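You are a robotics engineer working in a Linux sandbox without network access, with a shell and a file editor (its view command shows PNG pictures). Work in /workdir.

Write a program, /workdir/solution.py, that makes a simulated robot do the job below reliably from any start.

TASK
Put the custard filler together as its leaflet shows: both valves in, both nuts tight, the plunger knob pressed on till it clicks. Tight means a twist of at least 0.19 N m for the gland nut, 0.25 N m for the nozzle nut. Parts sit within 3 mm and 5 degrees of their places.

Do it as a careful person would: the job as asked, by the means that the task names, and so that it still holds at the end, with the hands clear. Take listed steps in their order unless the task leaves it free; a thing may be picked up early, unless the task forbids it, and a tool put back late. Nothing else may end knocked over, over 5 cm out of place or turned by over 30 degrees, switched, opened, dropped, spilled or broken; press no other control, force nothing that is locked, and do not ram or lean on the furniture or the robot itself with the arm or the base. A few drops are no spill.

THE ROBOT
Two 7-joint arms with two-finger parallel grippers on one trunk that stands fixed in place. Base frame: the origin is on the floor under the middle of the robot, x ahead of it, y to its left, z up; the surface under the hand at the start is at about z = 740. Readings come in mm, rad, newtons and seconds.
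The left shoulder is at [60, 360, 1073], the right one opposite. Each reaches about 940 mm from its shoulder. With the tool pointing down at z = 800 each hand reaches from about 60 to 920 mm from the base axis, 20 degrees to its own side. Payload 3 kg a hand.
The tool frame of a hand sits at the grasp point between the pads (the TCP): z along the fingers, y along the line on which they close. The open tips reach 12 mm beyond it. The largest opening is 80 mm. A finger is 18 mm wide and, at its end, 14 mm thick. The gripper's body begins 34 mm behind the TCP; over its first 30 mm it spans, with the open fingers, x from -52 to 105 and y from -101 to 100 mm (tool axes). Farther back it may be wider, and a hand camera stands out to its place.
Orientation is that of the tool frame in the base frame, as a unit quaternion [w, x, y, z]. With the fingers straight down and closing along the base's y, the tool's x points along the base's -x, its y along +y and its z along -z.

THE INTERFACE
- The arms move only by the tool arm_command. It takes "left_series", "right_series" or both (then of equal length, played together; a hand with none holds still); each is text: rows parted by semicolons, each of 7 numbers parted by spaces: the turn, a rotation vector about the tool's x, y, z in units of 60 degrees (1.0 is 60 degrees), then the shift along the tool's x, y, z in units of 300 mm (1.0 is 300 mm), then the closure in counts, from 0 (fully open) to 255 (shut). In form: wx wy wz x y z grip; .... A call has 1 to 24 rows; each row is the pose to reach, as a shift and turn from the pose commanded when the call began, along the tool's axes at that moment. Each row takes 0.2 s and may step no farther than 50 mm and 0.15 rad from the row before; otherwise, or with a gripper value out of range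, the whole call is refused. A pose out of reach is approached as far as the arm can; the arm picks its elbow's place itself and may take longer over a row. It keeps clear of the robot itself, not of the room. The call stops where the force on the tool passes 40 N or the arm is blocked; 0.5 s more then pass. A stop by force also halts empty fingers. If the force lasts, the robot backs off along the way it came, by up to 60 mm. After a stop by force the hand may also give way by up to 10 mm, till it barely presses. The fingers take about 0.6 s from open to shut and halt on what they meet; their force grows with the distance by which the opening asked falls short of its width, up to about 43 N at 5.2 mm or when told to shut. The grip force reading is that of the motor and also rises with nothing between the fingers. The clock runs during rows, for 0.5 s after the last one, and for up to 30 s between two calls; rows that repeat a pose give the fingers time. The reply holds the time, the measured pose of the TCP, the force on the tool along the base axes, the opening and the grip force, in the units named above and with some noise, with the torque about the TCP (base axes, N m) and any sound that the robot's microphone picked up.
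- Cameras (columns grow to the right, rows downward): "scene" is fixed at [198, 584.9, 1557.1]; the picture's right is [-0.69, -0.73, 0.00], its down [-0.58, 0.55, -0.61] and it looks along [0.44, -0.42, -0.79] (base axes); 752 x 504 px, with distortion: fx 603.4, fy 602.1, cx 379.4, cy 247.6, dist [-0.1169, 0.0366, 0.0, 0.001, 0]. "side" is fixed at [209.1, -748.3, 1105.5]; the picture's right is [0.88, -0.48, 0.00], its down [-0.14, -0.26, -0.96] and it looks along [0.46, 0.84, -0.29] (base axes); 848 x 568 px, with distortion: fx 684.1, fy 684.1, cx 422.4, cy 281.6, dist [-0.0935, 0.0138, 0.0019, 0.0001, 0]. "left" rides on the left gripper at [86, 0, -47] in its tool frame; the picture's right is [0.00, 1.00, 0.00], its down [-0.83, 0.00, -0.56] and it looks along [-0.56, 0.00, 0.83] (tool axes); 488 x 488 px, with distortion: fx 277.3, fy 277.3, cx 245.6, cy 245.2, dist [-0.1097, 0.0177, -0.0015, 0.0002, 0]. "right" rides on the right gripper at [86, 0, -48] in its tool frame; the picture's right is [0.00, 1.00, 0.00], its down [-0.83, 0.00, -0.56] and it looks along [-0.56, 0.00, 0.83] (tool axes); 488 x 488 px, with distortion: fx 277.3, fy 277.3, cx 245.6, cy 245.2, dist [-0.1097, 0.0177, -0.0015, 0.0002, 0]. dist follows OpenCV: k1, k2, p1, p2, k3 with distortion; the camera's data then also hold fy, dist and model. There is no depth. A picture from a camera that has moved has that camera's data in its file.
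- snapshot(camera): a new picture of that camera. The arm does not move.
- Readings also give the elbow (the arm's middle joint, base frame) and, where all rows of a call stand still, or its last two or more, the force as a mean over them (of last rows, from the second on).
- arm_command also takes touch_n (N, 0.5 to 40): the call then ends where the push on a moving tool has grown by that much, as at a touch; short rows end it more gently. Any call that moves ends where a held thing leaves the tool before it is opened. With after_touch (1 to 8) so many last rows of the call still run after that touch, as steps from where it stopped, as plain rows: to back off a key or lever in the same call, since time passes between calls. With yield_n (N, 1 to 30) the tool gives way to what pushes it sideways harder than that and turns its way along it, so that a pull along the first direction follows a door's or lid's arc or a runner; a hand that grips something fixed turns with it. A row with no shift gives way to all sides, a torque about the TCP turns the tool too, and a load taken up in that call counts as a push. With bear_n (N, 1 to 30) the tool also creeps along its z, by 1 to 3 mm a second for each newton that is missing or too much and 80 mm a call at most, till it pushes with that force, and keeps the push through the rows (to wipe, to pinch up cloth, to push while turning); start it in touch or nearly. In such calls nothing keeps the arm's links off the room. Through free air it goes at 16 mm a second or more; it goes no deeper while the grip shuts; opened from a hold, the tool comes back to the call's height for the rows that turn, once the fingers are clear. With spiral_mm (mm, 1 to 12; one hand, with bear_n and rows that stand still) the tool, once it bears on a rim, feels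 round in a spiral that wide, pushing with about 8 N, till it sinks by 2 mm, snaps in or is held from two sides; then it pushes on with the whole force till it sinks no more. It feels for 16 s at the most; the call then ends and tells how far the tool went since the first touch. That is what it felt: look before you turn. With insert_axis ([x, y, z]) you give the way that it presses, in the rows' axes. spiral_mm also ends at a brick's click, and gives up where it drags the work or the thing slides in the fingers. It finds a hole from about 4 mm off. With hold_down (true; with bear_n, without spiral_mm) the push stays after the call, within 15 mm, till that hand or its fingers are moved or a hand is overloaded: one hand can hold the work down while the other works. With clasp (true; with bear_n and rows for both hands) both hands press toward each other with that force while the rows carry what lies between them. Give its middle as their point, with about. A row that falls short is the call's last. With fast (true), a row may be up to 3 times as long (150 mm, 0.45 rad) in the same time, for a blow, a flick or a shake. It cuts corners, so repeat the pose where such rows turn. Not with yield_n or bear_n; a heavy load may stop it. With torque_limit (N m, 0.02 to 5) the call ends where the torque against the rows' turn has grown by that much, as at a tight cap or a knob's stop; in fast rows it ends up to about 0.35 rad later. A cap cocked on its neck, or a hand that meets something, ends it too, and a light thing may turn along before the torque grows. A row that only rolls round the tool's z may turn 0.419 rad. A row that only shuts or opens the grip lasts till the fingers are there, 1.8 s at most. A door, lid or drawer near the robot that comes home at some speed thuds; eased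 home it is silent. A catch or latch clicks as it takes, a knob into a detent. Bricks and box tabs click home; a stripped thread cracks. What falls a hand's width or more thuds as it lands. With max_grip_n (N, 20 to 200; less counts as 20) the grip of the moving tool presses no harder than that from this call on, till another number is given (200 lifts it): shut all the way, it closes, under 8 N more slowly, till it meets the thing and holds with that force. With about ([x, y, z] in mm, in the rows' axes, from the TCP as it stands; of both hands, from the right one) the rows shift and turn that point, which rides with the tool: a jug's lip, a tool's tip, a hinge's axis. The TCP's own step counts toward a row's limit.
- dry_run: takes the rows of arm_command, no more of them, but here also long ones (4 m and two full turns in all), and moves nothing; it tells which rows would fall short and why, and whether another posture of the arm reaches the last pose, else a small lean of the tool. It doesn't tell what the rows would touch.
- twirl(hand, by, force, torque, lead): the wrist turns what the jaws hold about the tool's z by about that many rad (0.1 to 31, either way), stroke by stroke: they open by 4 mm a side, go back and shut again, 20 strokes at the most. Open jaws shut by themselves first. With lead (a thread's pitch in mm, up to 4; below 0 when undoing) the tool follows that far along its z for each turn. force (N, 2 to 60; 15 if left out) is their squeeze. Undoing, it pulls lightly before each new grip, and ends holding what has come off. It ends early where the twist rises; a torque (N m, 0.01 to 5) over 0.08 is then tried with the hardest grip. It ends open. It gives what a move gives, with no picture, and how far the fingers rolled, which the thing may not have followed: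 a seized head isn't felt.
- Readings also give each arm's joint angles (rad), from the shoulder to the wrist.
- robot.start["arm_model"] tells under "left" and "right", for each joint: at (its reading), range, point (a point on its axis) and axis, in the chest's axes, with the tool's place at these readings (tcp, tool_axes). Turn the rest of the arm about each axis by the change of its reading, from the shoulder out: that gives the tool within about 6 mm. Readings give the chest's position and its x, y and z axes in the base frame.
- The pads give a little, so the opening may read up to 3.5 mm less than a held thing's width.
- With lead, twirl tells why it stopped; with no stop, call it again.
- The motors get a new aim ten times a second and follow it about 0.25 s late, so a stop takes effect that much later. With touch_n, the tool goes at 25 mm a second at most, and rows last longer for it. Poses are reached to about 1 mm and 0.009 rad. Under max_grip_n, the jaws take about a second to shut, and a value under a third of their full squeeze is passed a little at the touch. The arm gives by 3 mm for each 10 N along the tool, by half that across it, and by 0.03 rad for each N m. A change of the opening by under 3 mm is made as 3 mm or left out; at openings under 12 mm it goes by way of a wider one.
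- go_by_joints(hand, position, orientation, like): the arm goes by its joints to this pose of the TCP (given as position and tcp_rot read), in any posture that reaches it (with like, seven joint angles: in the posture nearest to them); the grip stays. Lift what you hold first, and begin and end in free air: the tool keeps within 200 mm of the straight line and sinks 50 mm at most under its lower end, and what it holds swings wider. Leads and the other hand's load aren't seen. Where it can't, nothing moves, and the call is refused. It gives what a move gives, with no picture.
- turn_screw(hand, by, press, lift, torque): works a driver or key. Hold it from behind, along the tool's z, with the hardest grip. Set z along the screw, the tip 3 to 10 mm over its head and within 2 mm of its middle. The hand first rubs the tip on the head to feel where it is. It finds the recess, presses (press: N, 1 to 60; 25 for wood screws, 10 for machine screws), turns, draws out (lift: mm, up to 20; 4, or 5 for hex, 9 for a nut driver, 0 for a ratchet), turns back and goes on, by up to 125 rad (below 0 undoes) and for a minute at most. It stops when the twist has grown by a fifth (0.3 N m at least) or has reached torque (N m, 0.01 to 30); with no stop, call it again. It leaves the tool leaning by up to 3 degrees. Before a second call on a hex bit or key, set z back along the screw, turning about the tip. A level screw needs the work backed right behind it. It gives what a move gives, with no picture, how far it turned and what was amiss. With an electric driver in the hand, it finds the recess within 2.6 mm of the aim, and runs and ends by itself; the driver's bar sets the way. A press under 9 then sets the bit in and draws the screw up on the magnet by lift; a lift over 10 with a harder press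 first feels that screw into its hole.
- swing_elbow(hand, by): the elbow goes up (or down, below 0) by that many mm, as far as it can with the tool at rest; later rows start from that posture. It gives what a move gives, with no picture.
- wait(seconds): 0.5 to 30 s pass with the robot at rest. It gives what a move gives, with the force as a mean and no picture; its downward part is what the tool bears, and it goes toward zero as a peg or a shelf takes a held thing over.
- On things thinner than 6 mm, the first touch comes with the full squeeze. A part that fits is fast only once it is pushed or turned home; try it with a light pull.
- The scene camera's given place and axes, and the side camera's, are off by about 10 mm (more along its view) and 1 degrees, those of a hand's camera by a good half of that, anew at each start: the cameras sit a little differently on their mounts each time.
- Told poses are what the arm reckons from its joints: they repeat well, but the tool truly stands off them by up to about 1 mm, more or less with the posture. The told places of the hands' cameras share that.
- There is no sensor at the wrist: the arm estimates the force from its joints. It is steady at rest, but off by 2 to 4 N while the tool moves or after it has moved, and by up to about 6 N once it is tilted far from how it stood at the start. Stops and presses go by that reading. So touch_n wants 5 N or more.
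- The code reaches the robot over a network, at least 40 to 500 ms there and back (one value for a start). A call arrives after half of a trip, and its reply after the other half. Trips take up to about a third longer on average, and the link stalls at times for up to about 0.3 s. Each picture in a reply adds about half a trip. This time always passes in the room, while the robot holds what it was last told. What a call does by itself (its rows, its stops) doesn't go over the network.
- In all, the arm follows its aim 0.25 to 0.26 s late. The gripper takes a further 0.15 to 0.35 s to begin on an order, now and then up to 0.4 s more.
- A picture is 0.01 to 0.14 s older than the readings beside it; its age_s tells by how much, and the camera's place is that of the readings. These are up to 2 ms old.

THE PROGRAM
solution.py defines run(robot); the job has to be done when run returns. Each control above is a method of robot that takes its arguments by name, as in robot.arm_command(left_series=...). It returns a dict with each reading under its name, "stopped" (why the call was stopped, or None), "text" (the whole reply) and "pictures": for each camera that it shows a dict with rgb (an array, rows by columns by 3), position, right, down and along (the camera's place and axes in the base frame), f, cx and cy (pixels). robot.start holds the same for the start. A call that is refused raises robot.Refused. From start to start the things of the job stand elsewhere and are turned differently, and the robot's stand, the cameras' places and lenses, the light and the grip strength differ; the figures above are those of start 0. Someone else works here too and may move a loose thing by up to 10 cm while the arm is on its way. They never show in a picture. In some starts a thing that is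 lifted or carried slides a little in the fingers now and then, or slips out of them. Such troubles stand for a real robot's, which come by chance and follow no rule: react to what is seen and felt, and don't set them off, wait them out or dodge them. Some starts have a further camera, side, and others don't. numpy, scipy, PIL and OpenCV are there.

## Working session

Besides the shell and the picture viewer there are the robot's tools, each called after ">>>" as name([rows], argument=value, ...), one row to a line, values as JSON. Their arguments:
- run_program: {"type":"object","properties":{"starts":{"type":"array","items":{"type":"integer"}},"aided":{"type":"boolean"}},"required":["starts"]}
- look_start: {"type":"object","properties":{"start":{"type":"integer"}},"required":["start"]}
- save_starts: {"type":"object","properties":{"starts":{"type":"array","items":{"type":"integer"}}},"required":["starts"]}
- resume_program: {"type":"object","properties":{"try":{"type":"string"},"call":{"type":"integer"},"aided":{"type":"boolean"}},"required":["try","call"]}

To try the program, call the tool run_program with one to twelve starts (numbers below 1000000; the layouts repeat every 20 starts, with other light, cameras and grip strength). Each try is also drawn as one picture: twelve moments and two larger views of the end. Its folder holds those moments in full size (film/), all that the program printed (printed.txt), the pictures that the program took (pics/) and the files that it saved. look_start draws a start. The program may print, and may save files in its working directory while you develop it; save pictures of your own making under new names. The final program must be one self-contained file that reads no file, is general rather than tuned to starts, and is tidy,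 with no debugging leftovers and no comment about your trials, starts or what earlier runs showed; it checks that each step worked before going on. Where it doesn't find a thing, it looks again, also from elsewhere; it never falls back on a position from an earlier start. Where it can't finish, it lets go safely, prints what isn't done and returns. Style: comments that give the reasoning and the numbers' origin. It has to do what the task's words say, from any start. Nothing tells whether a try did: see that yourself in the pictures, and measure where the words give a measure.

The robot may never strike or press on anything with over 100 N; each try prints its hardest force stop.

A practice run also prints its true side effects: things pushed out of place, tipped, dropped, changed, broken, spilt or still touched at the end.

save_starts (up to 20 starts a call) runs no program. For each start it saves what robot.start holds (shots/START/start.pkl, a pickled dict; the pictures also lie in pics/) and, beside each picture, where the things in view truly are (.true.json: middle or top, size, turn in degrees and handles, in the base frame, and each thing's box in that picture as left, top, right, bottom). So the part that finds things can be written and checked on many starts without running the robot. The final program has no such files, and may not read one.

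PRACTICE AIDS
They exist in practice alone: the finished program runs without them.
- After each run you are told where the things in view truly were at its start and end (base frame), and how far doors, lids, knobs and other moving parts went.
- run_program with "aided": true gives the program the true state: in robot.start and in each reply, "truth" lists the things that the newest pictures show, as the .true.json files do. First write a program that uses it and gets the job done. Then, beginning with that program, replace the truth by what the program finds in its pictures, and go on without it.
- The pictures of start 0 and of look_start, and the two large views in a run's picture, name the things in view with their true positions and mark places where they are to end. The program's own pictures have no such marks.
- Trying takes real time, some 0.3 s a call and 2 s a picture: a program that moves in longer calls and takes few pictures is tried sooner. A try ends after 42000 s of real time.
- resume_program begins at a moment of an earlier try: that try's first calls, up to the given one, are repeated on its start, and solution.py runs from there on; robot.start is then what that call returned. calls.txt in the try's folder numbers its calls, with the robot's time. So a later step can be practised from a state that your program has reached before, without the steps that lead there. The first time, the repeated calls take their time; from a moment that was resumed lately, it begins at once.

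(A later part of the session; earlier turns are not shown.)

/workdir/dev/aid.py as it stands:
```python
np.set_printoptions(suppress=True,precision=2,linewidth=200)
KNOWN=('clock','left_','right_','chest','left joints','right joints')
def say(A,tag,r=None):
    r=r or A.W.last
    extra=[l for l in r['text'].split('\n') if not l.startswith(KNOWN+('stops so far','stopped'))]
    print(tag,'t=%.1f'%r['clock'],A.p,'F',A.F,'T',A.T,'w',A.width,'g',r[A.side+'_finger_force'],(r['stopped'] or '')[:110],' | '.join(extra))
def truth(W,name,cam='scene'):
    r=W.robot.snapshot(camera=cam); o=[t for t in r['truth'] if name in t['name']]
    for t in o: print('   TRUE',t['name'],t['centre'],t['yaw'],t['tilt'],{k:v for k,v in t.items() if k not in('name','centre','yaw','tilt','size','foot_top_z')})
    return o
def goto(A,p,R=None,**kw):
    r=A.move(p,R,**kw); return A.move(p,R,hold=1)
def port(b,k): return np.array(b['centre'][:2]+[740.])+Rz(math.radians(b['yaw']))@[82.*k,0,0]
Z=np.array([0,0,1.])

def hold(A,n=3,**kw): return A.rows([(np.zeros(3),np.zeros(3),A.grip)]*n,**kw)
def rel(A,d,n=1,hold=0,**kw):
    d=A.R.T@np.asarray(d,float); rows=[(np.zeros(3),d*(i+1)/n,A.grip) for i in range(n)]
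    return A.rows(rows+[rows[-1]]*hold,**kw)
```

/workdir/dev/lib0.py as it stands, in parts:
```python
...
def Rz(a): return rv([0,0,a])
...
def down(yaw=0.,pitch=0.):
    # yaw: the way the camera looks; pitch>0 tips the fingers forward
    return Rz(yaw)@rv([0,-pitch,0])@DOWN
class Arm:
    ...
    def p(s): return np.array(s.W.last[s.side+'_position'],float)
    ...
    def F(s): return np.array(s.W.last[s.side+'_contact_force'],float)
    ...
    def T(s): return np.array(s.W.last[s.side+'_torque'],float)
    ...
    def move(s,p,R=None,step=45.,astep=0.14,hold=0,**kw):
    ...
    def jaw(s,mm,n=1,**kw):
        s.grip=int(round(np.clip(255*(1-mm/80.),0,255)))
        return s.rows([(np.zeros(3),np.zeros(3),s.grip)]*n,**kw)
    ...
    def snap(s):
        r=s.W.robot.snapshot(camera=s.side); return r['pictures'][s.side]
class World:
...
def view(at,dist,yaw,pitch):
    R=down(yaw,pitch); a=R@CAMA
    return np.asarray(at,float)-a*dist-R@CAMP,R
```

>>> resume_program(try="005_start19", call=27, aided=true)

```text
start 19: the program ran to its end; ended at 80 s after 37 calls; force stops 1, the hardest at 40 N; side effects: none; picture: runs/006_start19/film.png
truly, at the start (base frame, mm): filler pump base middle [575.0, -20.0, 796.0], turned -90.0 degrees; poppet valve middle [603.0, 163.0, 767.0], turned -24.0 degrees; poppet valve middle [573.0, -303.0, 767.0], turned 142.0 degrees; pump plunger middle [671.0, 221.0, 800.0], turned -79.0 degrees; dose collar middle [436.0, -406.0, 757.0], turned 67.0 degrees; filling nozzle middle [518.0, -265.0, 789.0], turned -125.0 degrees; custard hopper middle [593.0, 289.0, 816.0], turned 61.0 degrees; hopper lid middle [458.0, 56.0, 754.0], turned 53.0 degrees; gland nut middle [485.0, 186.0, 758.0],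 turned -121.0 degrees; plunger knob middle [603.0, -410.0, 766.0], turned 91.0 degrees; nozzle nut middle [526.0, -415.0, 758.0], turned -171.0 degrees; nozzle board middle [551.0, -332.0, 747.0], turned -92.0 degrees; hopper board middle [564.0, 302.0, 755.0], turned -107.0 degrees; filler leaflet middle [883.0, 208.0, 873.0], turned -86.0 degrees
truly, at the end (base frame, mm): filler pump base middle [575.0, -20.0, 796.0], turned -90.0 degrees; poppet valve middle [603.0, 163.0, 767.0], turned -24.0 degrees; poppet valve middle [575.0, -102.0, 808.0], turned 144.0 degrees; pump plunger middle [671.0, 221.0, 800.0], turned -79.0 degrees; dose collar middle [436.0, -406.0, 757.0], turned 67.0 degrees; filling nozzle middle [518.0, -265.0, 789.0], turned -125.0 degrees; custard hopper middle [593.0, 289.0, 816.0], turned 61.0 degrees; hopper lid middle [458.0, 56.0, 754.0], turned 53.0 degrees; gland nut middle [485.0, 186.0, 758.0], turned -121.0 degrees; plunger knob middle [603.0, -410.0, 766.0], turned 91.0 degrees; nozzle nut middle [526.0, -415.0, 758.0], turned -171.0 degrees; nozzle board middle [551.0, -332.0, 747.0], turned -92.0 degrees; hopper board middle [564.0, 302.0, 755.0], turned -107.0 degrees; filler leaflet middle [883.0, 208.0, 873.0], turned -86.0 degrees
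s t=42.6 [ 575.  -101.8  835.1] F [-1.8  1.9 -1.3] T [-0.03  0.01 -0.01] w 10.8 g 43.4  
push t=44.3 [ 575.1 -101.7  835.1] F [-3.4  1.4  2.9] T [-0.05  0.04 -0.02] w 10.8 g 44.0  
     [575.0, -102.0, 821.0] 0
push t=46.3 [ 575.  -101.8  835. ] F [-2.1  2.4  3.9] T [-0.06  0.04  0.02] w 10.8 g 44.1  
     [575.0, -102.0, 821.0] 0
push t=48.4 [ 575.4 -102.   833.8] F [-2.2  1.7  3.5] T [-0.04  0.17  0.09] w 10.8 g 43.4  
     [576.0, -102.0, 820.0] 0
push t=50.4 [ 575.1 -101.9  832.2] F [-1.4  1.4  3.2] T [-0.16  0.08 -0.07] w 10.8 g 44.7  
     [575.0, -102.0, 818.0] 0
push t=52.4 [ 575.6 -102.   830.4] F [-3.3  2.1  2.9] T [ 0.02  0.01 -0.06] w 10.8 g 44.0  
     [576.0, -102.0, 816.0] 0
push t=54.5 [ 575.6 -101.7  828.9] F [-2.6  1.2  4.3] T [-0.15  0.08 -0.07] w 10.8 g 44.5  
     [576.0, -102.0, 815.0] 0
push t=56.5 [ 575.5 -102.   827.8] F [-2.3  1.2  3.9] T [-0.09  0.19 -0.01] w 10.8 g 44.0  
     [576.0, -102.0, 813.0] 0
push t=58.6 [ 575.6 -102.1  825.7] F [-2.5  1.2  3.7] T [-0.04 -0.02 -0.14] w 10.8 g 44.1  
     [576.0, -102.0, 812.0] 0
push t=60.6 [ 575.5 -102.   825.1] F [-3.  1.  4.] T [-0.12 -0.03 -0.02] w 10.8 g 44.4  
     [576.0, -102.0, 811.0] 0
push t=62.6 [ 575.5 -101.9  823.4] F [-2.8  1.7  4.3] T [-0.22  0.1  -0.01] w 10.8 g 44.2  
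     [575.0, -102.0, 809.0] 0
push t=64.7 [ 575.4 -102.   821.9] F [-3.3  2.3  4.6] T [-0.23  0.15 -0.16] w 10.8 g 44.5  
     [576.0, -102.0, 808.0] 0
push t=66.7 [ 575.4 -101.9  821.9] F [-3.   1.   6.9] T [-0.27  0.17 -0.14] w 11.0 g 44.3  
     [576.0, -102.0, 808.0] 0
push t=68.8 [ 575.4 -101.9  821.9] F [-4.7  0.1 11.3] T [-0.29  0.19 -0.19] w 11.0 g 43.6  
     [576.0, -102.0, 808.0] 0
push t=70.8 [ 575.4 -101.9  821.9] F [-5.7 -0.5 13.5] T [-0.29  0.21 -0.15] w 10.8 g 43.7  
     [576.0, -102.0, 808.0] 0
push t=72.8 [ 575.4 -101.9  821.9] F [-7.3 -1.3 17.9] T [-0.32  0.24 -0.18] w 10.8 g 44.2  
     [576.0, -102.0, 808.0] 0
push t=74.9 [ 575.4 -101.9  821.9] F [-8.  -1.8 20.1] T [-0.31  0.25 -0.16] w 10.8 g 43.9  
     [576.0, -102.0, 808.0] 0
   TRUE poppet valve [603.0, 163.0, 767.0] -24.0 0 {}
   TRUE poppet valve [575.0, -102.0, 808.0] 144.0 0 {}
```

```bash
cd /workdir; cat > dev/e6.py <<'E'
def run(robot):
    W=World(robot); L=W.L; A=W.Rt; A.grip=160
    A.jaw(0); out=np.array([575,-102,740.]); bar=np.array([575,-20,740.])
    goto(A,out+Z*103); A.move(out+Z*90,step=.8,touch_n=12); say(A,'valve press'); truth(W,'valve','right'); hold(A); say(A,'rest')
    A.move(out+Z*180)
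    goto(A,bar+Z*180); goto(A,bar+Z*130+[12,0,0]); A.move(bar+Z*120+[12,0,0],step=.8,touch_n=5); say(A,'barrel top')
    A.move(bar+Z*180)
    # +x side of the hand (towards the robot) against the barrel
    for yo in (0,):
        goto(A,bar+[45,yo,180])
        for depth in (3,10,20,32,40):
            z=113-34.4-depth
            goto(A,bar+[43,yo,z]); A.move(bar+[28,yo,z],step=.9,touch_n=5); hold(A); print('+x depth',depth,'x=',A.p[0]-575-18,A.F); A.move(bar+[43,yo,z])
    A.move(bar+[45,0,180]); goto(A,bar+[-75,0,180])
    for depth in (2,5,8,12,25):
        z=113-34.4-depth
        A.move(bar+[-75,0,z+5]); goto(A,bar+[-74,0,z]); A.move(bar+[-28,0,z],step=1.2,touch_n=5); hold(A); print('-x depth',depth,'x=',A.p[0]-575+18,A.F); A.move(bar+[-75,0,z])
    A.move(bar+[-75,0,180]); truth(W,'base','right')
    # push the block sideways with the finger tips
    goto(A,bar+[-40,0,180]); goto(A,bar+[-36,0,45])
    for i in range(14):
        rel(A,[1.,0,0],2,hold=3); t=[t for t in robot.snapshot(camera='right')['truth'] if 'base' in t['name']]; print(A.p,A.F,t[0]['centre'],t[0]['yaw'])
        if abs(A.F[0])>30: break
    rel(A,[-15,0,0],3); rel(A,Z*130,5)
E
cat dev/lib0.py dev/aid.py dev/e6.py > solution.py; tail -4 runs/006_start19/calls.txt
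```

```text
61 76.3 s arm_command
62 78.0 s arm_command
63 79.3 s arm_command
64 79.5 s snapshot
```

>>> resume_program(try="006_start19", call=63, aided=true)

```text
start 19: the program ran to its end; ended at 234 s after 112 calls; force stops 2, the hardest at 186 N; side effects: none; picture: runs/007_start19/film.png
truly, at the start (base frame, mm): filler pump base middle [575.0, -20.0, 796.0], turned -90.0 degrees; poppet valve middle [603.0, 163.0, 767.0], turned -24.0 degrees; poppet valve middle [573.0, -303.0, 767.0], turned 142.0 degrees; pump plunger middle [671.0, 221.0, 800.0], turned -79.0 degrees; dose collar middle [436.0, -406.0, 757.0], turned 67.0 degrees; filling nozzle middle [518.0, -265.0, 789.0], turned -125.0 degrees; custard hopper middle [593.0, 289.0, 816.0], turned 61.0 degrees; hopper lid middle [458.0, 56.0, 754.0], turned 53.0 degrees; gland nut middle [485.0, 186.0, 758.0], turned -121.0 degrees; plunger knob middle [603.0, -410.0, 766.0], turned 91.0 degrees; nozzle nut middle [526.0, -415.0, 758.0], turned -171.0 degrees; nozzle board middle [551.0, -332.0, 747.0], turned -92.0 degrees; hopper board middle [564.0, 302.0, 755.0], turned -107.0 degrees; filler leaflet middle [883.0, 208.0, 873.0], turned -86.0 degrees
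truly, at the end (base frame, mm): filler pump base middle [576.0, -20.0, 796.0], turned -90.0 degrees; poppet valve middle [603.0, 163.0, 767.0], turned -24.0 degrees; poppet valve middle [576.0, -102.0, 805.0], turned 144.0 degrees; pump plunger middle [671.0, 221.0, 800.0], turned -79.0 degrees; dose collar middle [436.0, -406.0, 757.0], turned 67.0 degrees; filling nozzle middle [518.0, -265.0, 789.0], turned -125.0 degrees; custard hopper middle [593.0, 289.0, 816.0], turned 61.0 degrees; hopper lid middle [458.0, 56.0, 754.0], turned 53.0 degrees; gland nut middle [485.0, 186.0, 758.0], turned -121.0 degrees; plunger knob middle [603.0, -410.0, 766.0], turned 91.0 degrees; nozzle nut middle [526.0, -415.0, 758.0], turned -171.0 degrees; nozzle board middle [551.0, -332.0, 747.0], turned -92.0 degrees; hopper board middle [564.0, 302.0, 755.0], turned -107.0 degrees; filler leaflet middle [883.0, 208.0, 873.0], turned -86.0 degrees
valve press t=86.8 [ 575.2 -101.4  834. ] F [-2.4  1.4  8.9] T [-0.01  0.12  0.  ] w 0.0 g 33.9  
   TRUE poppet valve [603.0, 163.0, 767.0] -24.0 0 {}
   TRUE poppet valve [575.0, -102.0, 805.0] 144.0 0 {}
rest t=88.4 [ 575.2 -101.4  834. ] F [-2.3  1.3  8.7] T [-0.01  0.13  0.01] w 0.0 g 34.1  
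barrel top t=97.1 [586.8 -20.2 865.1] F [ 0.2 -0.5 -0.6] T [-0.04  0.09 -0.06] w 0.0 g 33.8 stopped in row 11 (right hand): the force on the tool changed by as much as was asked; the commanded pose now  
+x depth 3 x= 17.0 [ 1.2  0.4 -0.6]
+x depth 10 x= 18.0 [ 0.   0.7 -0.6]
+x depth 20 x= 18.399999999999977 [ 0.   0.1 -1.3]
+x depth 32 x= 18.100000000000023 [ 0.2  1.  -0.8]
+x depth 40 x= 18.299999999999955 [ 0.7  0.8 -0.3]
-x depth 2 x= -17.200000000000045 [-1.9  0.2 -0.4]
-x depth 5 x= -18.100000000000023 [-0.9  0.6 -1.1]
-x depth 8 x= -18.5 [-1.3 -0.8 -0.5]
-x depth 12 x= -52.30000000000001 [-1.4 -0.5 -0.6]
-x depth 25 x= -52.30000000000001 [-1.5  0.2 -1.2]
   TRUE filler pump base [575.0, -20.0, 796.0] -90.0 0 {}
[540.2 -17.3 806.9] [-5.8 -1.7  0.7] [575.0, -20.0, 796.0] -90.0
[540.3 -17.4 806.9] [-7.1 -0.6  0.8] [575.0, -20.0, 796.0] -90.0
[540.5 -17.4 806.8] [-10.9  -1.    1.7] [575.0, -20.0, 797.0] -90.0
[541.4 -17.4 807. ] [-12.2  -2.6   3.1] [576.0, -20.0, 797.0] -90.0
[541.8 -17.3 807.3] [-13.4  -3.2   4.9] [576.0, -20.0, 797.0] -90.0
[542.8 -17.2 808. ] [-13.1  -3.8   5.2] [576.0, -20.0, 798.0] -90.0
[544.  -17.  808.4] [-13.8  -2.2   5.7] [577.0, -20.0, 798.0] -90.0
[545.1 -16.8 808.6] [-13.3  -1.5   5.6] [578.0, -20.0, 798.0] -90.0
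[545.6 -16.8 808.8] [-13.6  -0.4   6. ] [578.0, -20.0, 799.0] -90.0
[547.2 -16.8 809.3] [-14.4  -1.1   7.1] [579.0, -20.0, 799.0] -90.0
[547.6 -16.9 809.5] [-14.9  -0.8   7.8] [579.0, -20.0, 799.0] -90.0
[548.9 -16.7 810.2] [-15.2  -2.1   9. ] [580.0, -20.0, 800.0] -90.0
[550.4 -16.4 809.9] [-14.1  -1.8   8.8] [580.0, -20.0, 800.0] -90.0
[551.5 -16.  810.2] [-13.8  -1.6   8.8] [581.0, -20.0, 800.0] -90.0
```

```bash
cd /workdir; sed -n 64,71p runs/007_start19/calls.txt; cat >> dev/aid.py <<'E'
def tr(W,name,cam):
    o=[t for t in W.robot.snapshot(camera=cam)['truth'] if name in t['name']]
    return [(t['centre'],t['yaw'],t['tilt']) for t in o]
def nutpose(c,yaw,pitch=-22,xg=4):
    R=down(math.radians(yaw),math.radians(pitch)); return np.asarray(c,float)-R@[xg,0,12],R
E
cat > dev/e7.py <<'E'
def run(robot):
    W=World(robot); L=W.L; A=W.Rt; A.grip=255
    out=np.array([575,-102,740.]); noz=np.array([518,-265,750.]); nut=np.array([526,-415,750.])
    A.move(out+Z*180); A.jaw(30)
    goto(A,noz+Z*170); goto(A,noz+Z*62); A.jaw(0); A.move(noz+Z*170)
    goto(A,out+Z*180); goto(A,out+Z*145); A.move(out+Z*130,step=2); A.move(out+Z*118,step=.8,touch_n=8); say(A,'nozzle in'); print(tr(W,'filling','right'))
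    A.jaw(30); A.move(out+Z*200); print(tr(W,'filling','right'))
    A.jaw(64)
    p,R=nutpose(nut+Z*7,-10); goto(A,p+Z*180,R); goto(A,p+Z*20,R); goto(A,p,R,step=10); A.jaw(0); say(A,'nut gripped'); A.move(p+Z*180); print(tr(W,'nozzle nut','right'))
    p,R=nutpose(out+Z*7,-10); goto(A,p+Z*180,R); goto(A,p+Z*150,R); A.snap(); goto(A,p+Z*100,R,step=8); say(A,'over body'); print(tr(W,'nozzle nut','right'))
    A.move(p+Z*76,step=2,touch_n=6); say(A,'down'); print(tr(W,'nozzle nut','right'))
    A.move(p+Z*60,step=.8,touch_n=6); say(A,'down'); print(tr(W,'nozzle nut','right'),tr(W,'filling','right'))
E
cat dev/lib0.py dev/aid.py dev/e7.py > solution.py
```

```text
64 80.7 s arm_command
65 81.6 s arm_command
66 82.7 s arm_command
67 86.8 s arm_command
68 87.0 s snapshot
69 88.4 s arm_command
70 89.7 s arm_command
71 90.8 s arm_command
```

>>> resume_program(try="007_start19", call=69, aided=true)

```text
start 19: the program ran to its end; ended at 144 s after 41 calls; force stops 2, the hardest at 50 N; side effects: filler nozzle is still touched; picture: runs/008_start19/film.png
truly, at the start (base frame, mm): filler pump base middle [575.0, -20.0, 796.0], turned -90.0 degrees; poppet valve middle [603.0, 163.0, 767.0], turned -24.0 degrees; poppet valve middle [573.0, -303.0, 767.0], turned 142.0 degrees; pump plunger middle [671.0, 221.0, 800.0], turned -79.0 degrees; dose collar middle [436.0, -406.0, 757.0], turned 67.0 degrees; filling nozzle middle [518.0, -265.0, 789.0], turned -125.0 degrees; custard hopper middle [593.0, 289.0, 816.0], turned 61.0 degrees; hopper lid middle [458.0, 56.0, 754.0], turned 53.0 degrees; gland nut middle [485.0, 186.0, 758.0], turned -121.0 degrees; plunger knob middle [603.0, -410.0, 766.0], turned 91.0 degrees; nozzle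 nut middle [526.0, -415.0, 758.0], turned -171.0 degrees; nozzle board middle [551.0, -332.0, 747.0], turned -92.0 degrees; hopper board middle [564.0, 302.0, 755.0], turned -107.0 degrees; filler leaflet middle [883.0, 208.0, 873.0], turned -86.0 degrees
truly, at the end (base frame, mm): filler pump base middle [575.0, -20.0, 796.0], turned -90.0 degrees; poppet valve middle [603.0, 163.0, 767.0], turned -24.0 degrees; poppet valve middle [575.0, -102.0, 805.0], turned 144.0 degrees; pump plunger middle [671.0, 221.0, 800.0], turned -79.0 degrees; dose collar middle [436.0, -406.0, 757.0], turned 67.0 degrees; filling nozzle middle [564.0, -100.0, 846.0], turned -121.0 degrees; custard hopper middle [593.0, 289.0, 816.0], turned 61.0 degrees; hopper lid middle [458.0, 56.0, 754.0], turned 53.0 degrees; gland nut middle [485.0, 186.0, 758.0], turned -121.0 degrees; plunger knob middle [603.0, -410.0, 766.0], turned 91.0 degrees; nozzle nut middle [564.0, -255.0, 758.0], turned -175.0 degrees; nozzle board middle [551.0, -332.0, 747.0], turned -92.0 degrees; hopper board middle [564.0, 302.0, 755.0], turned -107.0 degrees; filler leaflet middle [883.0, 208.0, 873.0], turned -86.0 degrees
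nozzle in t=110.4 [ 575.3 -101.8  865.8] F [0.6 0.8 1. ] T [-0.21  0.3   0.09] w 6.7 g 43.9 stopped in row 11 (right hand): the force on the tool changed by as much as was asked; the commanded pose now  
[([575.0, -102.0, 843.0], -125.0, 0)]
[([575.0, -102.0, 843.0], -125.0, 0)]
nut gripped t=125.1 [ 534.  -416.3  767.1] F [-0.1  0.8 -1. ] T [-0.27  0.05 -0.19] w 46.6 g 43.8  
[([527.0, -416.0, 939.0], -172.0, 0)]
over body t=135.8 [ 591.2 -103.1  888.3] F [0.3 0.1 0. ] T [-0.09  0.05 -0.35] w 0.0 g 30.5 stopped in row 2 (right hand): the force on the tool passed its limit at 50 N (the readings are from after the 
[([564.0, -255.0, 758.0], -175.0, 0)]
down t=141.1 [ 585.7 -103.4  853. ] F [ 0.2  1.3 -0.5] T [-0.22  0.21 -0.17] w 0.0 g 30.3 stopped in row 22 (right hand): the force on the tool changed by as much as was asked; the commanded pose now  
[([564.0, -255.0, 758.0], -175.0, 0)]
down t=143.4 [ 587.2 -103.8  851.6] F [-0.1  0.4  0. ] T [-0.24 -0.01 -0.37] w 0.0 g 30.9 stopped in row 6 (right hand): the force on the tool changed by as much as was asked; the commanded pose now l 
[([564.0, -255.0, 758.0], -175.0, 0)] [([564.0, -100.0, 846.0], -121.0, 16)]
```

```bash
cd /workdir; sed -n 86,102p runs/008_start19/calls.txt | tr '\n' ';'; cat >> dev/aid.py <<'E'
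def verbose(A):
    old=A.rows
    def rows(*a,**k):
        r=old(*a,**k); say(A,'  .'); return r
    A.rows=rows
E
cat > dev/e8.py <<'E'
def run(robot):
    W=World(robot); L=W.L; A=W.Rt; A.grip=255; verbose(A)
    out=np.array([575,-102,740.]); noz=np.array([518,-265,750.]); nut=np.array([526,-415,750.])
    say(A,'begin')
    p,R=nutpose(out+Z*7,-10); r=A.move(p+Z*180,R); print(r['text'][-400:]); print(tr(W,'nozzle nut','right'))
E
cat dev/lib0.py dev/aid.py dev/e8.py > solution.py
```

```text
86 113.1 s arm_command;87 113.3 s snapshot;88 114.8 s arm_command;89 117.1 s arm_command;90 118.2 s arm_command;91 119.7 s arm_command;92 120.8 s arm_command;93 122.1 s arm_command;94 123.2 s arm_command;95 125.1 s arm_command;96 126.6 s arm_command;97 126.8 s snapshot;98 128.8 s arm_command;99 130.3 s arm_command;100 131.2 s arm_command;101 132.3 s arm_command;102 132.6 s snapshot;
```

>>> resume_program(try="008_start19", call=97, aided=true)

```text
start 19: the program ran to its end; ended at 130 s after 2 calls; force stops 0; side effects: none; picture: runs/009_start19/film.png
truly, at the start (base frame, mm): filler pump base middle [575.0, -20.0, 796.0], turned -90.0 degrees; poppet valve middle [603.0, 163.0, 767.0], turned -24.0 degrees; poppet valve middle [573.0, -303.0, 767.0], turned 142.0 degrees; pump plunger middle [671.0, 221.0, 800.0], turned -79.0 degrees; dose collar middle [436.0, -406.0, 757.0], turned 67.0 degrees; filling nozzle middle [518.0, -265.0, 789.0], turned -125.0 degrees; custard hopper middle [593.0, 289.0, 816.0], turned 61.0 degrees; hopper lid middle [458.0, 56.0, 754.0], turned 53.0 degrees; gland nut middle [485.0, 186.0, 758.0], turned -121.0 degrees; plunger knob middle [603.0, -410.0, 766.0], turned 91.0 degrees; nozzle nut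 middle [526.0, -415.0, 758.0], turned -171.0 degrees; nozzle board middle [551.0, -332.0, 747.0], turned -92.0 degrees; hopper board middle [564.0, 302.0, 755.0], turned -107.0 degrees; filler leaflet middle [883.0, 208.0, 873.0], turned -86.0 degrees
truly, at the end (base frame, mm): filler pump base middle [575.0, -20.0, 796.0], turned -90.0 degrees; poppet valve middle [603.0, 163.0, 767.0], turned -24.0 degrees; poppet valve middle [575.0, -102.0, 805.0], turned 144.0 degrees; pump plunger middle [671.0, 221.0, 800.0], turned -79.0 degrees; dose collar middle [436.0, -406.0, 757.0], turned 67.0 degrees; filling nozzle middle [518.0, -266.0, 789.0], turned -141.0 degrees; custard hopper middle [593.0, 289.0, 816.0], turned 61.0 degrees; hopper lid middle [458.0, 56.0, 754.0], turned 53.0 degrees; gland nut middle [485.0, 186.0, 758.0], turned -121.0 degrees; plunger knob middle [603.0, -410.0, 766.0], turned 91.0 degrees; nozzle nut middle [526.0, -415.0, 758.0], turned -171.0 degrees; nozzle board middle [551.0, -332.0, 747.0], turned -92.0 degrees; hopper board middle [564.0, 302.0, 755.0], turned -107.0 degrees; filler leaflet middle [883.0, 208.0, 873.0], turned -86.0 degrees
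begin t=126.9 [ 481.5 -569.1  938. ] F [-0.9 -0.7 -0.3] T [ 0.   -0.06 -0.3 ] w 0.0 g 31.3  taken
  . t=129.9 [ 584.  -104.   937.1] F [-0.1  1.  -0.2] T [-0.1  -0.07 -0.14] w 0.0 g 31.1  
torque: [-0.1, -0.07, -0.14]
right_width: 0.0
right_finger_force: 31.1
right_joint angles: [0.22, 0.445, 0.195, 1.782, 0.133, 1.248, 0.522]
right_elbow: [261.1, -299.2, 1323.1]
right joints allow a turn about the tool's z of: [1.571, -4.887]
chest position: [-0.1, -0.4, 1073.1]
chest axes: [[1.0, 0.0001, 0.0001], [-0.0001, 1.0, 0.0003], [-0.0001, -0.0003, 1.0]]
stops so far: 1, the hardest at 40 N
[([526.0, -415.0, 758.0], -171.0, 0)]
```

```bash
cd /workdir; cat > dev/e7.py <<'E'
def run(robot):
    W=World(robot); L=W.L; A=W.Rt; A.grip=255
    out=np.array([575,-102,740.]); noz=np.array([518,-265,750.]); nut=np.array([526,-415,750.])
    old=A.rows
    def rows(*a,**k):
        r=old(*a,**k)
        if r['stopped'] and 'as much as was asked' not in r['stopped']: print('STOP',r['stopped']); say(A,'x'); raise SystemExit
        return r
    A.rows=rows
    A.move(out+Z*180); A.jaw(30)
    goto(A,noz+Z*170); goto(A,noz+Z*62); A.jaw(0); A.move(noz+Z*170)
    goto(A,out+Z*180); goto(A,out+Z*145); A.move(out+Z*130,step=2); A.move(out+Z*118,step=.8,touch_n=8); say(A,'nozzle in'); print(tr(W,'filling','right'))
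    A.jaw(30); A.move(out+Z*200); print(tr(W,'filling','right'))
    A.jaw(64)
    p,R=nutpose(nut+Z*7,-10); goto(A,p+Z*180,R); goto(A,p+Z*20,R); goto(A,p,R,step=10); A.jaw(0); say(A,'nut gripped'); A.move(p+Z*180); print(tr(W,'nozzle nut','right'))
    p,R=nutpose(out+Z*7,-10); goto(A,p+Z*180,R); goto(A,p+Z*150,R); A.snap(); goto(A,p+Z*100,R,step=8); say(A,'over body'); print(tr(W,'nozzle nut','right'))
    A.move(p+Z*76,step=2,touch_n=6); say(A,'down'); print(tr(W,'nozzle nut','right'))
    A.move(p+Z*60,step=.8,touch_n=6); say(A,'down'); print(tr(W,'nozzle nut','right'),tr(W,'filling','right'))
E
cat dev/lib0.py dev/aid.py dev/e7.py > solution.py
```

```text
(no output)
```

>>> resume_program(try="007_start19", call=69, aided=true)

```text
start 19: the program ran to its end; ended at 146 s after 41 calls; force stops 0; side effects: filler union is still touched; picture: runs/010_start19/film.png
truly, at the start (base frame, mm): filler pump base middle [575.0, -20.0, 796.0], turned -90.0 degrees; poppet valve middle [603.0, 163.0, 767.0], turned -24.0 degrees; poppet valve middle [573.0, -303.0, 767.0], turned 142.0 degrees; pump plunger middle [671.0, 221.0, 800.0], turned -79.0 degrees; dose collar middle [436.0, -406.0, 757.0], turned 67.0 degrees; filling nozzle middle [518.0, -265.0, 789.0], turned -125.0 degrees; custard hopper middle [593.0, 289.0, 816.0], turned 61.0 degrees; hopper lid middle [458.0, 56.0, 754.0], turned 53.0 degrees; gland nut middle [485.0, 186.0, 758.0], turned -121.0 degrees; plunger knob middle [603.0, -410.0, 766.0], turned 91.0 degrees; nozzle nut middle [526.0, -415.0, 758.0], turned -171.0 degrees; nozzle board middle [551.0, -332.0, 747.0], turned -92.0 degrees; hopper board middle [564.0, 302.0, 755.0], turned -107.0 degrees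; filler leaflet middle [883.0, 208.0, 873.0], turned -86.0 degrees
truly, at the end (base frame, mm): filler pump base middle [575.0, -20.0, 796.0], turned -90.0 degrees; poppet valve middle [603.0, 163.0, 767.0], turned -24.0 degrees; poppet valve middle [575.0, -102.0, 805.0], turned 144.0 degrees; pump plunger middle [671.0, 221.0, 800.0], turned -79.0 degrees; dose collar middle [436.0, -406.0, 757.0], turned 67.0 degrees; filling nozzle middle [575.0, -102.0, 843.0], turned -125.0 degrees; custard hopper middle [593.0, 289.0, 816.0], turned 61.0 degrees; hopper lid middle [458.0, 56.0, 754.0], turned 53.0 degrees; gland nut middle [485.0, 186.0, 758.0], turned -121.0 degrees; plunger knob middle [603.0, -410.0, 766.0], turned 91.0 degrees; nozzle nut middle [575.0, -102.0, 815.0], turned -172.0 degrees; nozzle board middle [551.0, -332.0, 747.0], turned -92.0 degrees; hopper board middle [564.0, 302.0, 755.0], turned -107.0 degrees; filler leaflet middle [883.0, 208.0, 873.0], turned -86.0 degrees
nozzle in t=110.4 [ 575.3 -101.8  865.8] F [0.6 0.8 1. ] T [-0.21  0.3   0.09] w 6.7 g 43.9 stopped in row 11 (right hand): the force on the tool changed by as much as was asked; the commanded pose now  
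[([575.0, -102.0, 843.0], -125.0, 0)]
[([575.0, -102.0, 843.0], -125.0, 0)]
nut gripped t=126.2 [ 534.3 -416.6  765.8] F [-0.6  0.5 -0.4] T [-0.09 -0.01 -0.3 ] w 46.6 g 43.4  
[([526.0, -415.0, 940.0], -172.0, 0)]
over body t=137.5 [ 582.8 -102.8  856.7] F [ 0.5  1.1 -0.4] T [-0.47 -0.07 -0.23] w 46.6 g 43.8  
[([574.0, -102.0, 849.0], -172.0, 1)]
down t=141.2 [ 583.2 -103.4  832.6] F [ 0.4  1.5 -0.7] T [-0.25  0.18 -0.16] w 46.6 g 43.9  
[([575.0, -102.0, 825.0], -172.0, 1)]
down t=144.8 [ 582.9 -103.3  823. ] F [-0.5  0.6 -0.2] T [-0.16  0.05 -0.31] w 46.6 g 44.4 stopped in row 13 (right hand): the force on the tool changed by as much as was asked; the commanded pose now  
[([575.0, -102.0, 815.0], -172.0, 0)] [([575.0, -102.0, 843.0], -125.0, 0)]
```

```bash
cd /workdir; tail -3 runs/010_start19/calls.txt; cat >> dev/aid.py <<'E'
def turn(A,c,ang,dz=0,n=None,hold=0,**kw):
    n=n or max(1,int(math.ceil(abs(ang)/8))); p,R=A.p,A.R; rows=[]
    for i in range(1,n+1):
        a=math.radians(ang)*i/n; q=c+Rz(a)@(p-c)+Z*dz*i/n
        rows.append((R.T@Z*a,R.T@(q-p),A.grip))
    return A.rows(rows+[rows[-1]]*hold,**kw)
def yawof(A):
    y=A.R[:,1]; return math.degrees(math.atan2(-y[0],y[1]))
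E
cat > dev/e9.py <<'E'
def run(robot):
    W=World(robot); L=W.L; A=W.Rt; A.grip=255
    out=np.array([575,-102,740.])
    rel(A,-Z*1.5,2,hold=2); say(A,'pressed')
    for k in range(22):
        for j in range(2 if k<3 else 1):
            r=turn(A,out,-80/(2 if k<3 else 1),-2*80/360/(2 if k<3 else 1),hold=2,torque_limit=.6); say(A,'%d turn yaw %.1f'%(k,yawof(A))); print('      ',tr(W,'nozzle nut','right'))
        if r['stopped']: break
        A.jaw(56); z=A.p[2]
        p,R=nutpose(out,-10); p[2]=z
        turn(A,out,-10-yawof(A),0); A.move(p,R); A.jaw(0); rel(A,-Z*1,1)
E
cat dev/lib0.py dev/aid.py dev/e9.py > solution.py
```

```text
108 144.8 s arm_command
109 145.1 s snapshot
110 145.4 s snapshot
```

>>> resume_program(try="010_start19", call=110, aided=true)

```text
start 19: the program ran to its end; ended at 302 s after 100 calls; force stops 0; side effects: filler union is still touched; picture: runs/011_start19/film.png
truly, at the start (base frame, mm): filler pump base middle [575.0, -20.0, 796.0], turned -90.0 degrees; poppet valve middle [603.0, 163.0, 767.0], turned -24.0 degrees; poppet valve middle [573.0, -303.0, 767.0], turned 142.0 degrees; pump plunger middle [671.0, 221.0, 800.0], turned -79.0 degrees; dose collar middle [436.0, -406.0, 757.0], turned 67.0 degrees; filling nozzle middle [518.0, -265.0, 789.0], turned -125.0 degrees; custard hopper middle [593.0, 289.0, 816.0], turned 61.0 degrees; hopper lid middle [458.0, 56.0, 754.0], turned 53.0 degrees; gland nut middle [485.0, 186.0, 758.0], turned -121.0 degrees; plunger knob middle [603.0, -410.0, 766.0], turned 91.0 degrees; nozzle nut middle [526.0, -415.0, 758.0], turned -171.0 degrees; nozzle board middle [551.0, -332.0, 747.0], turned -92.0 degrees; hopper board middle [564.0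, 302.0, 755.0], turned -107.0 degrees; filler leaflet middle [883.0, 208.0, 873.0], turned -86.0 degrees
truly, at the end (base frame, mm): filler pump base middle [575.0, -20.0, 796.0], turned -90.0 degrees; poppet valve middle [603.0, 163.0, 767.0], turned -24.0 degrees; poppet valve middle [575.0, -103.0, 805.0], turned 144.0 degrees; pump plunger middle [671.0, 221.0, 800.0], turned -79.0 degrees; dose collar middle [436.0, -406.0, 757.0], turned 67.0 degrees; filling nozzle middle [574.0, -102.0, 843.0], turned -126.0 degrees; custard hopper middle [593.0, 289.0, 816.0], turned 61.0 degrees; hopper lid middle [458.0, 56.0, 754.0], turned 53.0 degrees; gland nut middle [485.0, 186.0, 758.0], turned -121.0 degrees; plunger knob middle [603.0, -410.0, 766.0], turned 91.0 degrees; nozzle nut middle [575.0, -102.0, 809.0], turned 173.0 degrees; nozzle board middle [551.0, -332.0, 747.0], turned -92.0 degrees; hopper board middle [564.0, 302.0, 755.0], turned -107.0 degrees; filler leaflet middle [883.0, 208.0, 873.0], turned -86.0 degrees
0], 148.0, 0)]
0 turn yaw -90.3 t=149.9 [ 574.7 -110.5  823.5] F [-0.9  1.8  1.9] T [-0.07  0.   -0.08] w 46.3 g 43.3  
       [([575.0, -102.0, 815.0], 108.0, 0)]
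1 turn yaw -50.1 t=160.0 [ 580.2 -108.5  821.2] F [-2.4  0.2  2.4] T [-0.13  0.22 -0.16] w 47.0 g 43.6  
       [([575.0, -102.0, 815.0], 68.0, 0)]
1 turn yaw -90.0 t=162.5 [ 574.7 -110.5  821.1] F [-1.7  0.2  2.5] T [ 0.07  0.18 -0.09] w 47.0 g 44.3  
       [([575.0, -102.0, 815.0], 28.0, 0)]
2 turn yaw -50.5 t=172.8 [ 580.3 -108.7  819.8] F [-0.2  3.   2.4] T [-0.19  0.   -0.03] w 46.8 g 44.1  
       [([575.0, -102.0, 814.0], -12.0, 0)]
2 turn yaw -90.4 t=175.2 [ 574.7 -110.8  819.7] F [1.7 0.1 2.2] T [ 0.09  0.12 -0.06] w 46.8 g 44.0  
       [([575.0, -102.0, 814.0], -52.0, 0)]
3 turn yaw -90.3 t=186.8 [ 574.9 -110.6  818.5] F [0.  0.8 2.3] T [ 0.13  0.18 -0.03] w 46.8 g 44.0  
       [([575.0, -102.0, 814.0], -133.0, 0)]
4 turn yaw -90.2 t=198.6 [ 574.8 -110.7  817.2] F [-0.5  1.2  2.1] T [-0.02 -0.03 -0.2 ] w 46.8 g 43.0  
       [([575.0, -102.0, 813.0], 147.0, 0)]
5 turn yaw -90.7 t=209.5 [ 574.5 -110.7  815.2] F [0.  1.4 2.4] T [-0.12 -0.06 -0.01] w 47.0 g 43.9  
       [([575.0, -102.0, 813.0], 65.0, 0)]
6 turn yaw -89.9 t=221.1 [ 574.7 -110.3  813.8] F [-2.  -0.8  1.9] T [-0.04 -0.08 -0.24] w 46.6 g 43.3  
       [([575.0, -102.0, 812.0], -14.0, 0)]
7 turn yaw -90.4 t=232.6 [ 574.9 -110.1  811.3] F [-2.7  0.8  1.3] T [ 0.07 -0.07 -0.07] w 46.8 g 43.9  
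       [([575.0, -102.0, 812.0], -96.0, 0)]
8 turn yaw -90.0 t=244.2 [ 574.7 -110.3  809.4] F [-5.1 -1.6  2.7] T [-0.08 -0.17 -0.21] w 47.0 g 44.1  
       [([575.0, -102.0, 811.0], -176.0, 0)]
9 turn yaw -90.2 t=255.8 [ 574.9 -110.   809.2] F [-2.5  0.5  3.7] T [-0.11  0.16 -0.07] w 46.6 g 44.0  
       [([575.0, -102.0, 811.0], 103.0, 0)]
10 turn yaw -90.3 t=267.4 [ 574.9 -110.5  807.6] F [-1.3 -0.5  2.7] T [ 0.25  0.21 -0.12] w 47.0 g 43.7  
       [([575.0, -102.0, 811.0], 23.0, 0)]
11 turn yaw -89.9 t=279.0 [ 575.  -110.1  806.4] F [-3.1  1.6  2.4] T [ 0.02 -0.11 -0.08] w 46.6 g 43.8  
       [([575.0, -102.0, 810.0], -58.0, 0)]
12 turn yaw -90.3 t=290.6 [ 575.  -110.2  805.9] F [2.4 4.1 1.2] T [-0.05  0.08  0.05] w 47.0 g 43.7  
       [([575.0, -102.0, 810.0], -138.0, 0)]
13 turn yaw -63.5 t=301.5 [ 578.7 -110.2  805.4] F [-4.3  0.  -0.2] T [ 0.08 -0.63 -0.7 ] w 46.6 g 42.4 stopped in row 8 (right hand): the torque grew by the amount asked; the commanded pose is now the measured one 
       [([575.0, -102.0, 809.0], 173.0, 0)]
```

```bash
cd /workdir; tail -3 runs/011_start19/calls.txt; cat > dev/e10.py <<'E'
def run(robot):
    W=World(robot); L=W.L; A=W.Rt; A.grip=255
    out=np.array([575,-102,740.])
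    A.jaw(56); hold(A); say(A,'open'); print('      ',tr(W,'nozzle nut','right'))
    p,R=nutpose(out+Z*69,-10); turn(A,out,-10-yawof(A),3); goto(A,p,R); hold(A); say(A,'free'); A.jaw(0); hold(A); say(A,'shut')
    for k in range(22):
        r=turn(A,out,-1.,0,n=2,hold=3); say(A,'%d turn yaw %.1f'%(k,yawof(A))); print('      ',tr(W,'nozzle nut','right'),tr(W,'base','right'))
    A.jaw(60); rel(A,Z*90,9)
E
cat dev/lib0.py dev/aid.py dev/e10.py > solution.py
```

```text
208 299.2 s arm_command
209 301.5 s arm_command
210 301.7 s snapshot
```

>>> resume_program(try="011_start19", call=210, aided=true)

```text
start 19: the program ran to its end; ended at 370 s after 77 calls; force stops 0; side effects: none; picture: runs/012_start19/film.png
truly, at the start (base frame, mm): filler pump base middle [575.0, -20.0, 796.0], turned -90.0 degrees; poppet valve middle [603.0, 163.0, 767.0], turned -24.0 degrees; poppet valve middle [573.0, -303.0, 767.0], turned 142.0 degrees; pump plunger middle [671.0, 221.0, 800.0], turned -79.0 degrees; dose collar middle [436.0, -406.0, 757.0], turned 67.0 degrees; filling nozzle middle [518.0, -265.0, 789.0], turned -125.0 degrees; custard hopper middle [593.0, 289.0, 816.0], turned 61.0 degrees; hopper lid middle [458.0, 56.0, 754.0], turned 53.0 degrees; gland nut middle [485.0, 186.0, 758.0], turned -121.0 degrees; plunger knob middle [603.0, -410.0, 766.0], turned 91.0 degrees; nozzle nut middle [526.0, -415.0, 758.0], turned -171.0 degrees; nozzle board middle [551.0, -332.0, 747.0], turned -92.0 degrees; hopper board middle [564.0, 302.0, 755.0], turned -107.0 degrees; filler leaflet middle [883.0, 208.0, 873.0], turned -86.0 degrees
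truly, at the end (base frame, mm): filler pump base middle [574.0, -20.0, 796.0], turned -91.0 degrees; poppet valve middle [603.0, 163.0, 767.0], turned -24.0 degrees; pump plunger middle [671.0, 221.0, 800.0], turned -79.0 degrees; dose collar middle [436.0, -406.0, 757.0], turned 67.0 degrees; filling nozzle middle [572.0, -102.0, 843.0], turned -127.0 degrees; custard hopper middle [593.0, 289.0, 816.0], turned 61.0 degrees; hopper lid middle [458.0, 56.0, 754.0], turned 53.0 degrees; gland nut middle [485.0, 186.0, 758.0], turned -121.0 degrees; plunger knob middle [603.0, -410.0, 766.0], turned 91.0 degrees; nozzle nut middle [572.0, -102.0, 809.0], turned 171.0 degrees; nozzle board middle [551.0, -332.0, 747.0], turned -92.0 degrees; hopper board middle [564.0, 302.0, 755.0], turned -107.0 degrees; filler leaflet middle [883.0, 208.0, 873.0], turned -86.0 degrees
  
       [([575.0, -102.0, 809.0], 173.0, 0)] [([575.0, -20.0, 796.0], -90.0, 0)]
9 turn yaw -19.2 t=336.4 [ 582.9 -104.8  818.8] F [-0.7 -4.6 -1. ] T [-0.09 -0.1   0.13] w 46.3 g 41.1  
       [([575.0, -102.0, 809.0], 173.0, 0)] [([575.0, -20.0, 796.0], -90.0, 0)]
10 turn yaw -20.2 t=338.7 [ 583.1 -105.   818.9] F [ 2.  -2.1 -2.5] T [ 0.46 -0.09  0.38] w 46.3 g 40.7  
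       [([575.0, -102.0, 809.0], 173.0, 0)] [([575.0, -20.0, 796.0], -90.0, 0)]
11 turn yaw -21.0 t=341.1 [ 583.1 -105.1  818.8] F [ 0.6 -2.9 -2.2] T [ 0.55 -0.12  0.22] w 46.3 g 40.5  
       [([575.0, -102.0, 809.0], 173.0, 0)] [([575.0, -20.0, 796.0], -90.0, 0)]
12 turn yaw -21.7 t=343.5 [ 582.9 -105.6  818.7] F [ 1.2 -2.8 -2.3] T [ 0.47 -0.11  0.36] w 46.3 g 40.4  
       [([574.0, -102.0, 809.0], 173.0, 0)] [([575.0, -20.0, 796.0], -90.0, 0)]
13 turn yaw -22.9 t=345.8 [ 582.9 -105.8  818.7] F [ 0.3 -4.7  0.3] T [-0.65  0.53  0.52] w 46.3 g 41.0  
       [([574.0, -102.0, 809.0], 173.0, 0)] [([575.0, -20.0, 796.0], -90.0, 0)]
14 turn yaw -23.8 t=348.2 [ 582.6 -105.9  818.7] F [ 1.  -2.4 -1.1] T [-0.64  0.42  0.74] w 46.3 g 40.7  
       [([574.0, -102.0, 809.0], 172.0, 0)] [([574.0, -20.0, 796.0], -91.0, 0)]
15 turn yaw -24.7 t=350.5 [ 582.7 -106.1  818.6] F [ 0.3 -3.4 -1.5] T [ 0.49 -0.14  0.54] w 46.3 g 40.4  
       [([574.0, -102.0, 809.0], 172.0, 0)] [([574.0, -20.0, 796.0], -91.0, 0)]
16 turn yaw -25.7 t=352.9 [ 582.8 -106.2  818.7] F [-0.5 -3.8 -1.4] T [ 0.58 -0.2   0.45] w 46.3 g 41.4  
       [([573.0, -102.0, 809.0], 172.0, 0)] [([574.0, -20.0, 796.0], -91.0, 0)]
17 turn yaw -26.6 t=355.3 [ 583.  -106.6  818.7] F [ 0.5 -3.5  0.3] T [-0.4   0.47  0.45] w 46.3 g 40.9  
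       [([573.0, -102.0, 809.0], 172.0, 0)] [([574.0, -20.0, 796.0], -91.0, 0)]
18 turn yaw -27.7 t=357.7 [ 582.7 -106.7  818.7] F [-1.7 -4.5 -1.7] T [ 0.55 -0.28  0.27] w 46.3 g 41.4  
       [([573.0, -102.0, 809.0], 171.0, 0)] [([574.0, -20.0, 796.0], -91.0, 0)]
19 turn yaw -28.6 t=360.0 [ 582.9 -106.9  818.7] F [-0.5 -3.9 -1.4] T [ 0.31 -0.26  0.52] w 46.6 g 41.9  
       [([573.0, -102.0, 809.0], 171.0, 0)] [([574.0, -20.0, 796.0], -91.0, 0)]
20 turn yaw -29.8 t=362.4 [ 582.9 -107.2  818.7] F [ 0.1 -5.3 -1.4] T [ 0.25 -0.33  0.48] w 46.6 g 41.9  
       [([573.0, -102.0, 809.0], 171.0, 0)] [([574.0, -20.0, 796.0], -91.0, 0)]
21 turn yaw -30.8 t=364.8 [ 582.7 -107.6  818.7] F [ 0.7 -5.5 -0.5] T [-0.46  0.12  0.58] w 46.6 g 41.7  
       [([572.0, -102.0, 809.0], 171.0, 0)] [([574.0, -20.0, 796.0], -91.0, 0)]
```

```bash
cd /workdir; head -22 runs/012_start19/printed.txt | grep -v '^  *\[(\[575.0, -102.0, 809.0\], 173' | cut -c1-200
```

```text
open t=304.5 [ 579.  -110.1  805.4] F [-0.7  1.1 -1.4] T [-0.17 -0.17 -0.13] w 56.4 g 0.1  
free t=310.2 [ 582.8 -103.3  818.4] F [-0.4  1.3 -1.6] T [-0.32 -0.03 -0.14] w 56.4 g 0.0  
shut t=313.4 [ 582.8 -103.5  818.4] F [-0.2  1.6 -1.7] T [-0.08  0.12 -0.05] w 47.0 g 44.0  
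0 turn yaw -10.6 t=315.1 [ 582.8 -103.6  818.3] F [-0.6  2.1 -0.9] T [-0.93  0.1   0.  ] w 47.0 g 43.5  
1 turn yaw -11.5 t=317.4 [ 582.5 -103.6  818.3] F [-0.7  2.4 -1.3] T [-0.38  0.05  0.31] w 46.8 g 43.6  
2 turn yaw -12.5 t=319.8 [ 582.7 -103.8  818.3] F [-2.2 -0.4 -1.6] T [ 0.16 -0.03  0.24] w 46.8 g 43.0  
3 turn yaw -13.8 t=322.2 [ 582.9 -104.1  818.5] F [-0.1  0.2 -1.8] T [-0.25 -0.02 -0.17] w 46.8 g 43.1  
4 turn yaw -14.7 t=324.5 [ 583.  -104.3  818.4] F [ 2.2  0.  -2. ] T [-0.36  0.1   0.18] w 46.6 g 42.4  
5 turn yaw -15.7 t=326.9 [ 582.8 -104.4  818.5] F [ 1.9 -0.4 -1.4] T [-0.74  0.17 -0.06] w 46.6 g 42.2  
6 turn yaw -16.7 t=329.3 [ 582.9 -104.6  818.5] F [-1.7 -2.1 -0.9] T [-0.23 -0.02 -0.19] w 46.3 g 41.0  
7 turn yaw -17.6 t=331.6 [ 582.9 -104.6  818.7] F [ 2.  -1.  -1.7] T [-0.68  0.16  0.08] w 46.3 g 40.5  
8 turn yaw -18.4 t=334.0 [ 582.8 -104.6  818.8] F [ 2.5 -0.9 -2.1] T [-0.72  0.19  0.14] w 46.3 g 40.4  
```

```bash
cd /workdir; cat > dev/e11.py <<'E'
def run(robot):
    W=World(robot); L=W.L; Rr=W.Rt; T=robot.start['truth']
    g=lambda n:[t for t in T if n in t['name']]
    foot=lambda n:np.array(g(n)[0]['centre'][:2]+[g(n)[0]['foot_top_z'][0]])
    b=g('base')[0]; bar=port(b,0); inl=port(b,-1)
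    def guard(A):
        old=A.rows
        def rows(*a,**k):
            r=old(*a,**k)
            if r['stopped'] and 'asked' not in r['stopped']: print('STOP',r['stopped']); say(A,'x'); raise SystemExit
            return r
        A.rows=rows
    guard(L); guard(Rr)
    def pick(A,name,h,op,up=1030):
        f=foot(name); A.jaw(op); A.move([A.p[0],A.p[1],up]); goto(A,[f[0],f[1],up],down()); goto(A,f+Z*(h+30),step=25); goto(A,f+Z*h,step=8); A.jaw(0); say(A,'grip '+name); A.move([f[0],f[1],up]); A.snap()
    def sink(A,name,tgt,h,z0,fmax,dz=2,n=30):
        goto(A,[tgt[0],tgt[1],A.p[2]]); goto(A,tgt+Z*(z0+h+10),step=15); goto(A,tgt+Z*(z0+h),step=4); F0=A.F
        for i in range(n):
            r=rel(A,-Z*dz,int(dz*1.2)+1,hold=2); ex=[l for l in r['text'].split('\n') if not l.startswith(KNOWN+('stops so',))]
            print('  ',name,'foot %.1f'%(A.p[2]-740-h),A.F-F0,ex or '')
            if A.F[2]-F0[2]>fmax: break
        print(tr(W,name,A.side))
    def leave(A,op,name):
        rel(A,Z*2,2); A.jaw(op); rel(A,Z*15,3); A.move([A.p[0],A.p[1],1030]); print('left',tr(W,name,A.side))
    A=L; Rr.move([420,-420,1050],down())
    pick(A,'pump plunger',88,30); sink(A,'pump plunger',bar,88,116,25,dz=4); leave(A,30,'pump plunger')
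    pick(A,'gland',19,62); sink(A,'gland',bar,19,153,6,dz=3); 
    rel(A,Z*1,1)
    for i in range(3):
        r=robot.twirl(hand='left',by=25,force=25,torque=.4,lead=2); W.last=r; say(A,'twirl'); print(tr(W,'gland','left'))
        if 'tight' in r['text'] or r['stopped']: break
    A.grip=40; leave(A,66,'gland'); A.move([420,420,1050],down())
    A=Rr
    pick(A,'collar',15,40); sink(A,'collar',bar,15,153,12,dz=3); leave(A,40,'collar')
    pick(A,'knob',25,62); sink(A,'knob',bar,25,153,28,dz=1.5); leave(A,62,'knob'); A.move([420,-420,1050],down())
    A=L
    pick(A,'custard hopper',122,76,1090); sink(A,'custard hopper',inl,122,73,25,dz=2); leave(A,76,'custard hopper')
    pick(A,'lid',27,40); sink(A,'lid',inl,27,190,25,dz=1.5); leave(A,40,'lid')
    p,R=view(bar+Z*110,230,math.radians(-10),math.radians(35)); A.move(p,R); A.snap()
E
cat dev/lib0.py dev/aid.py dev/e11.py > solution.py
```

```text
(no output)
```

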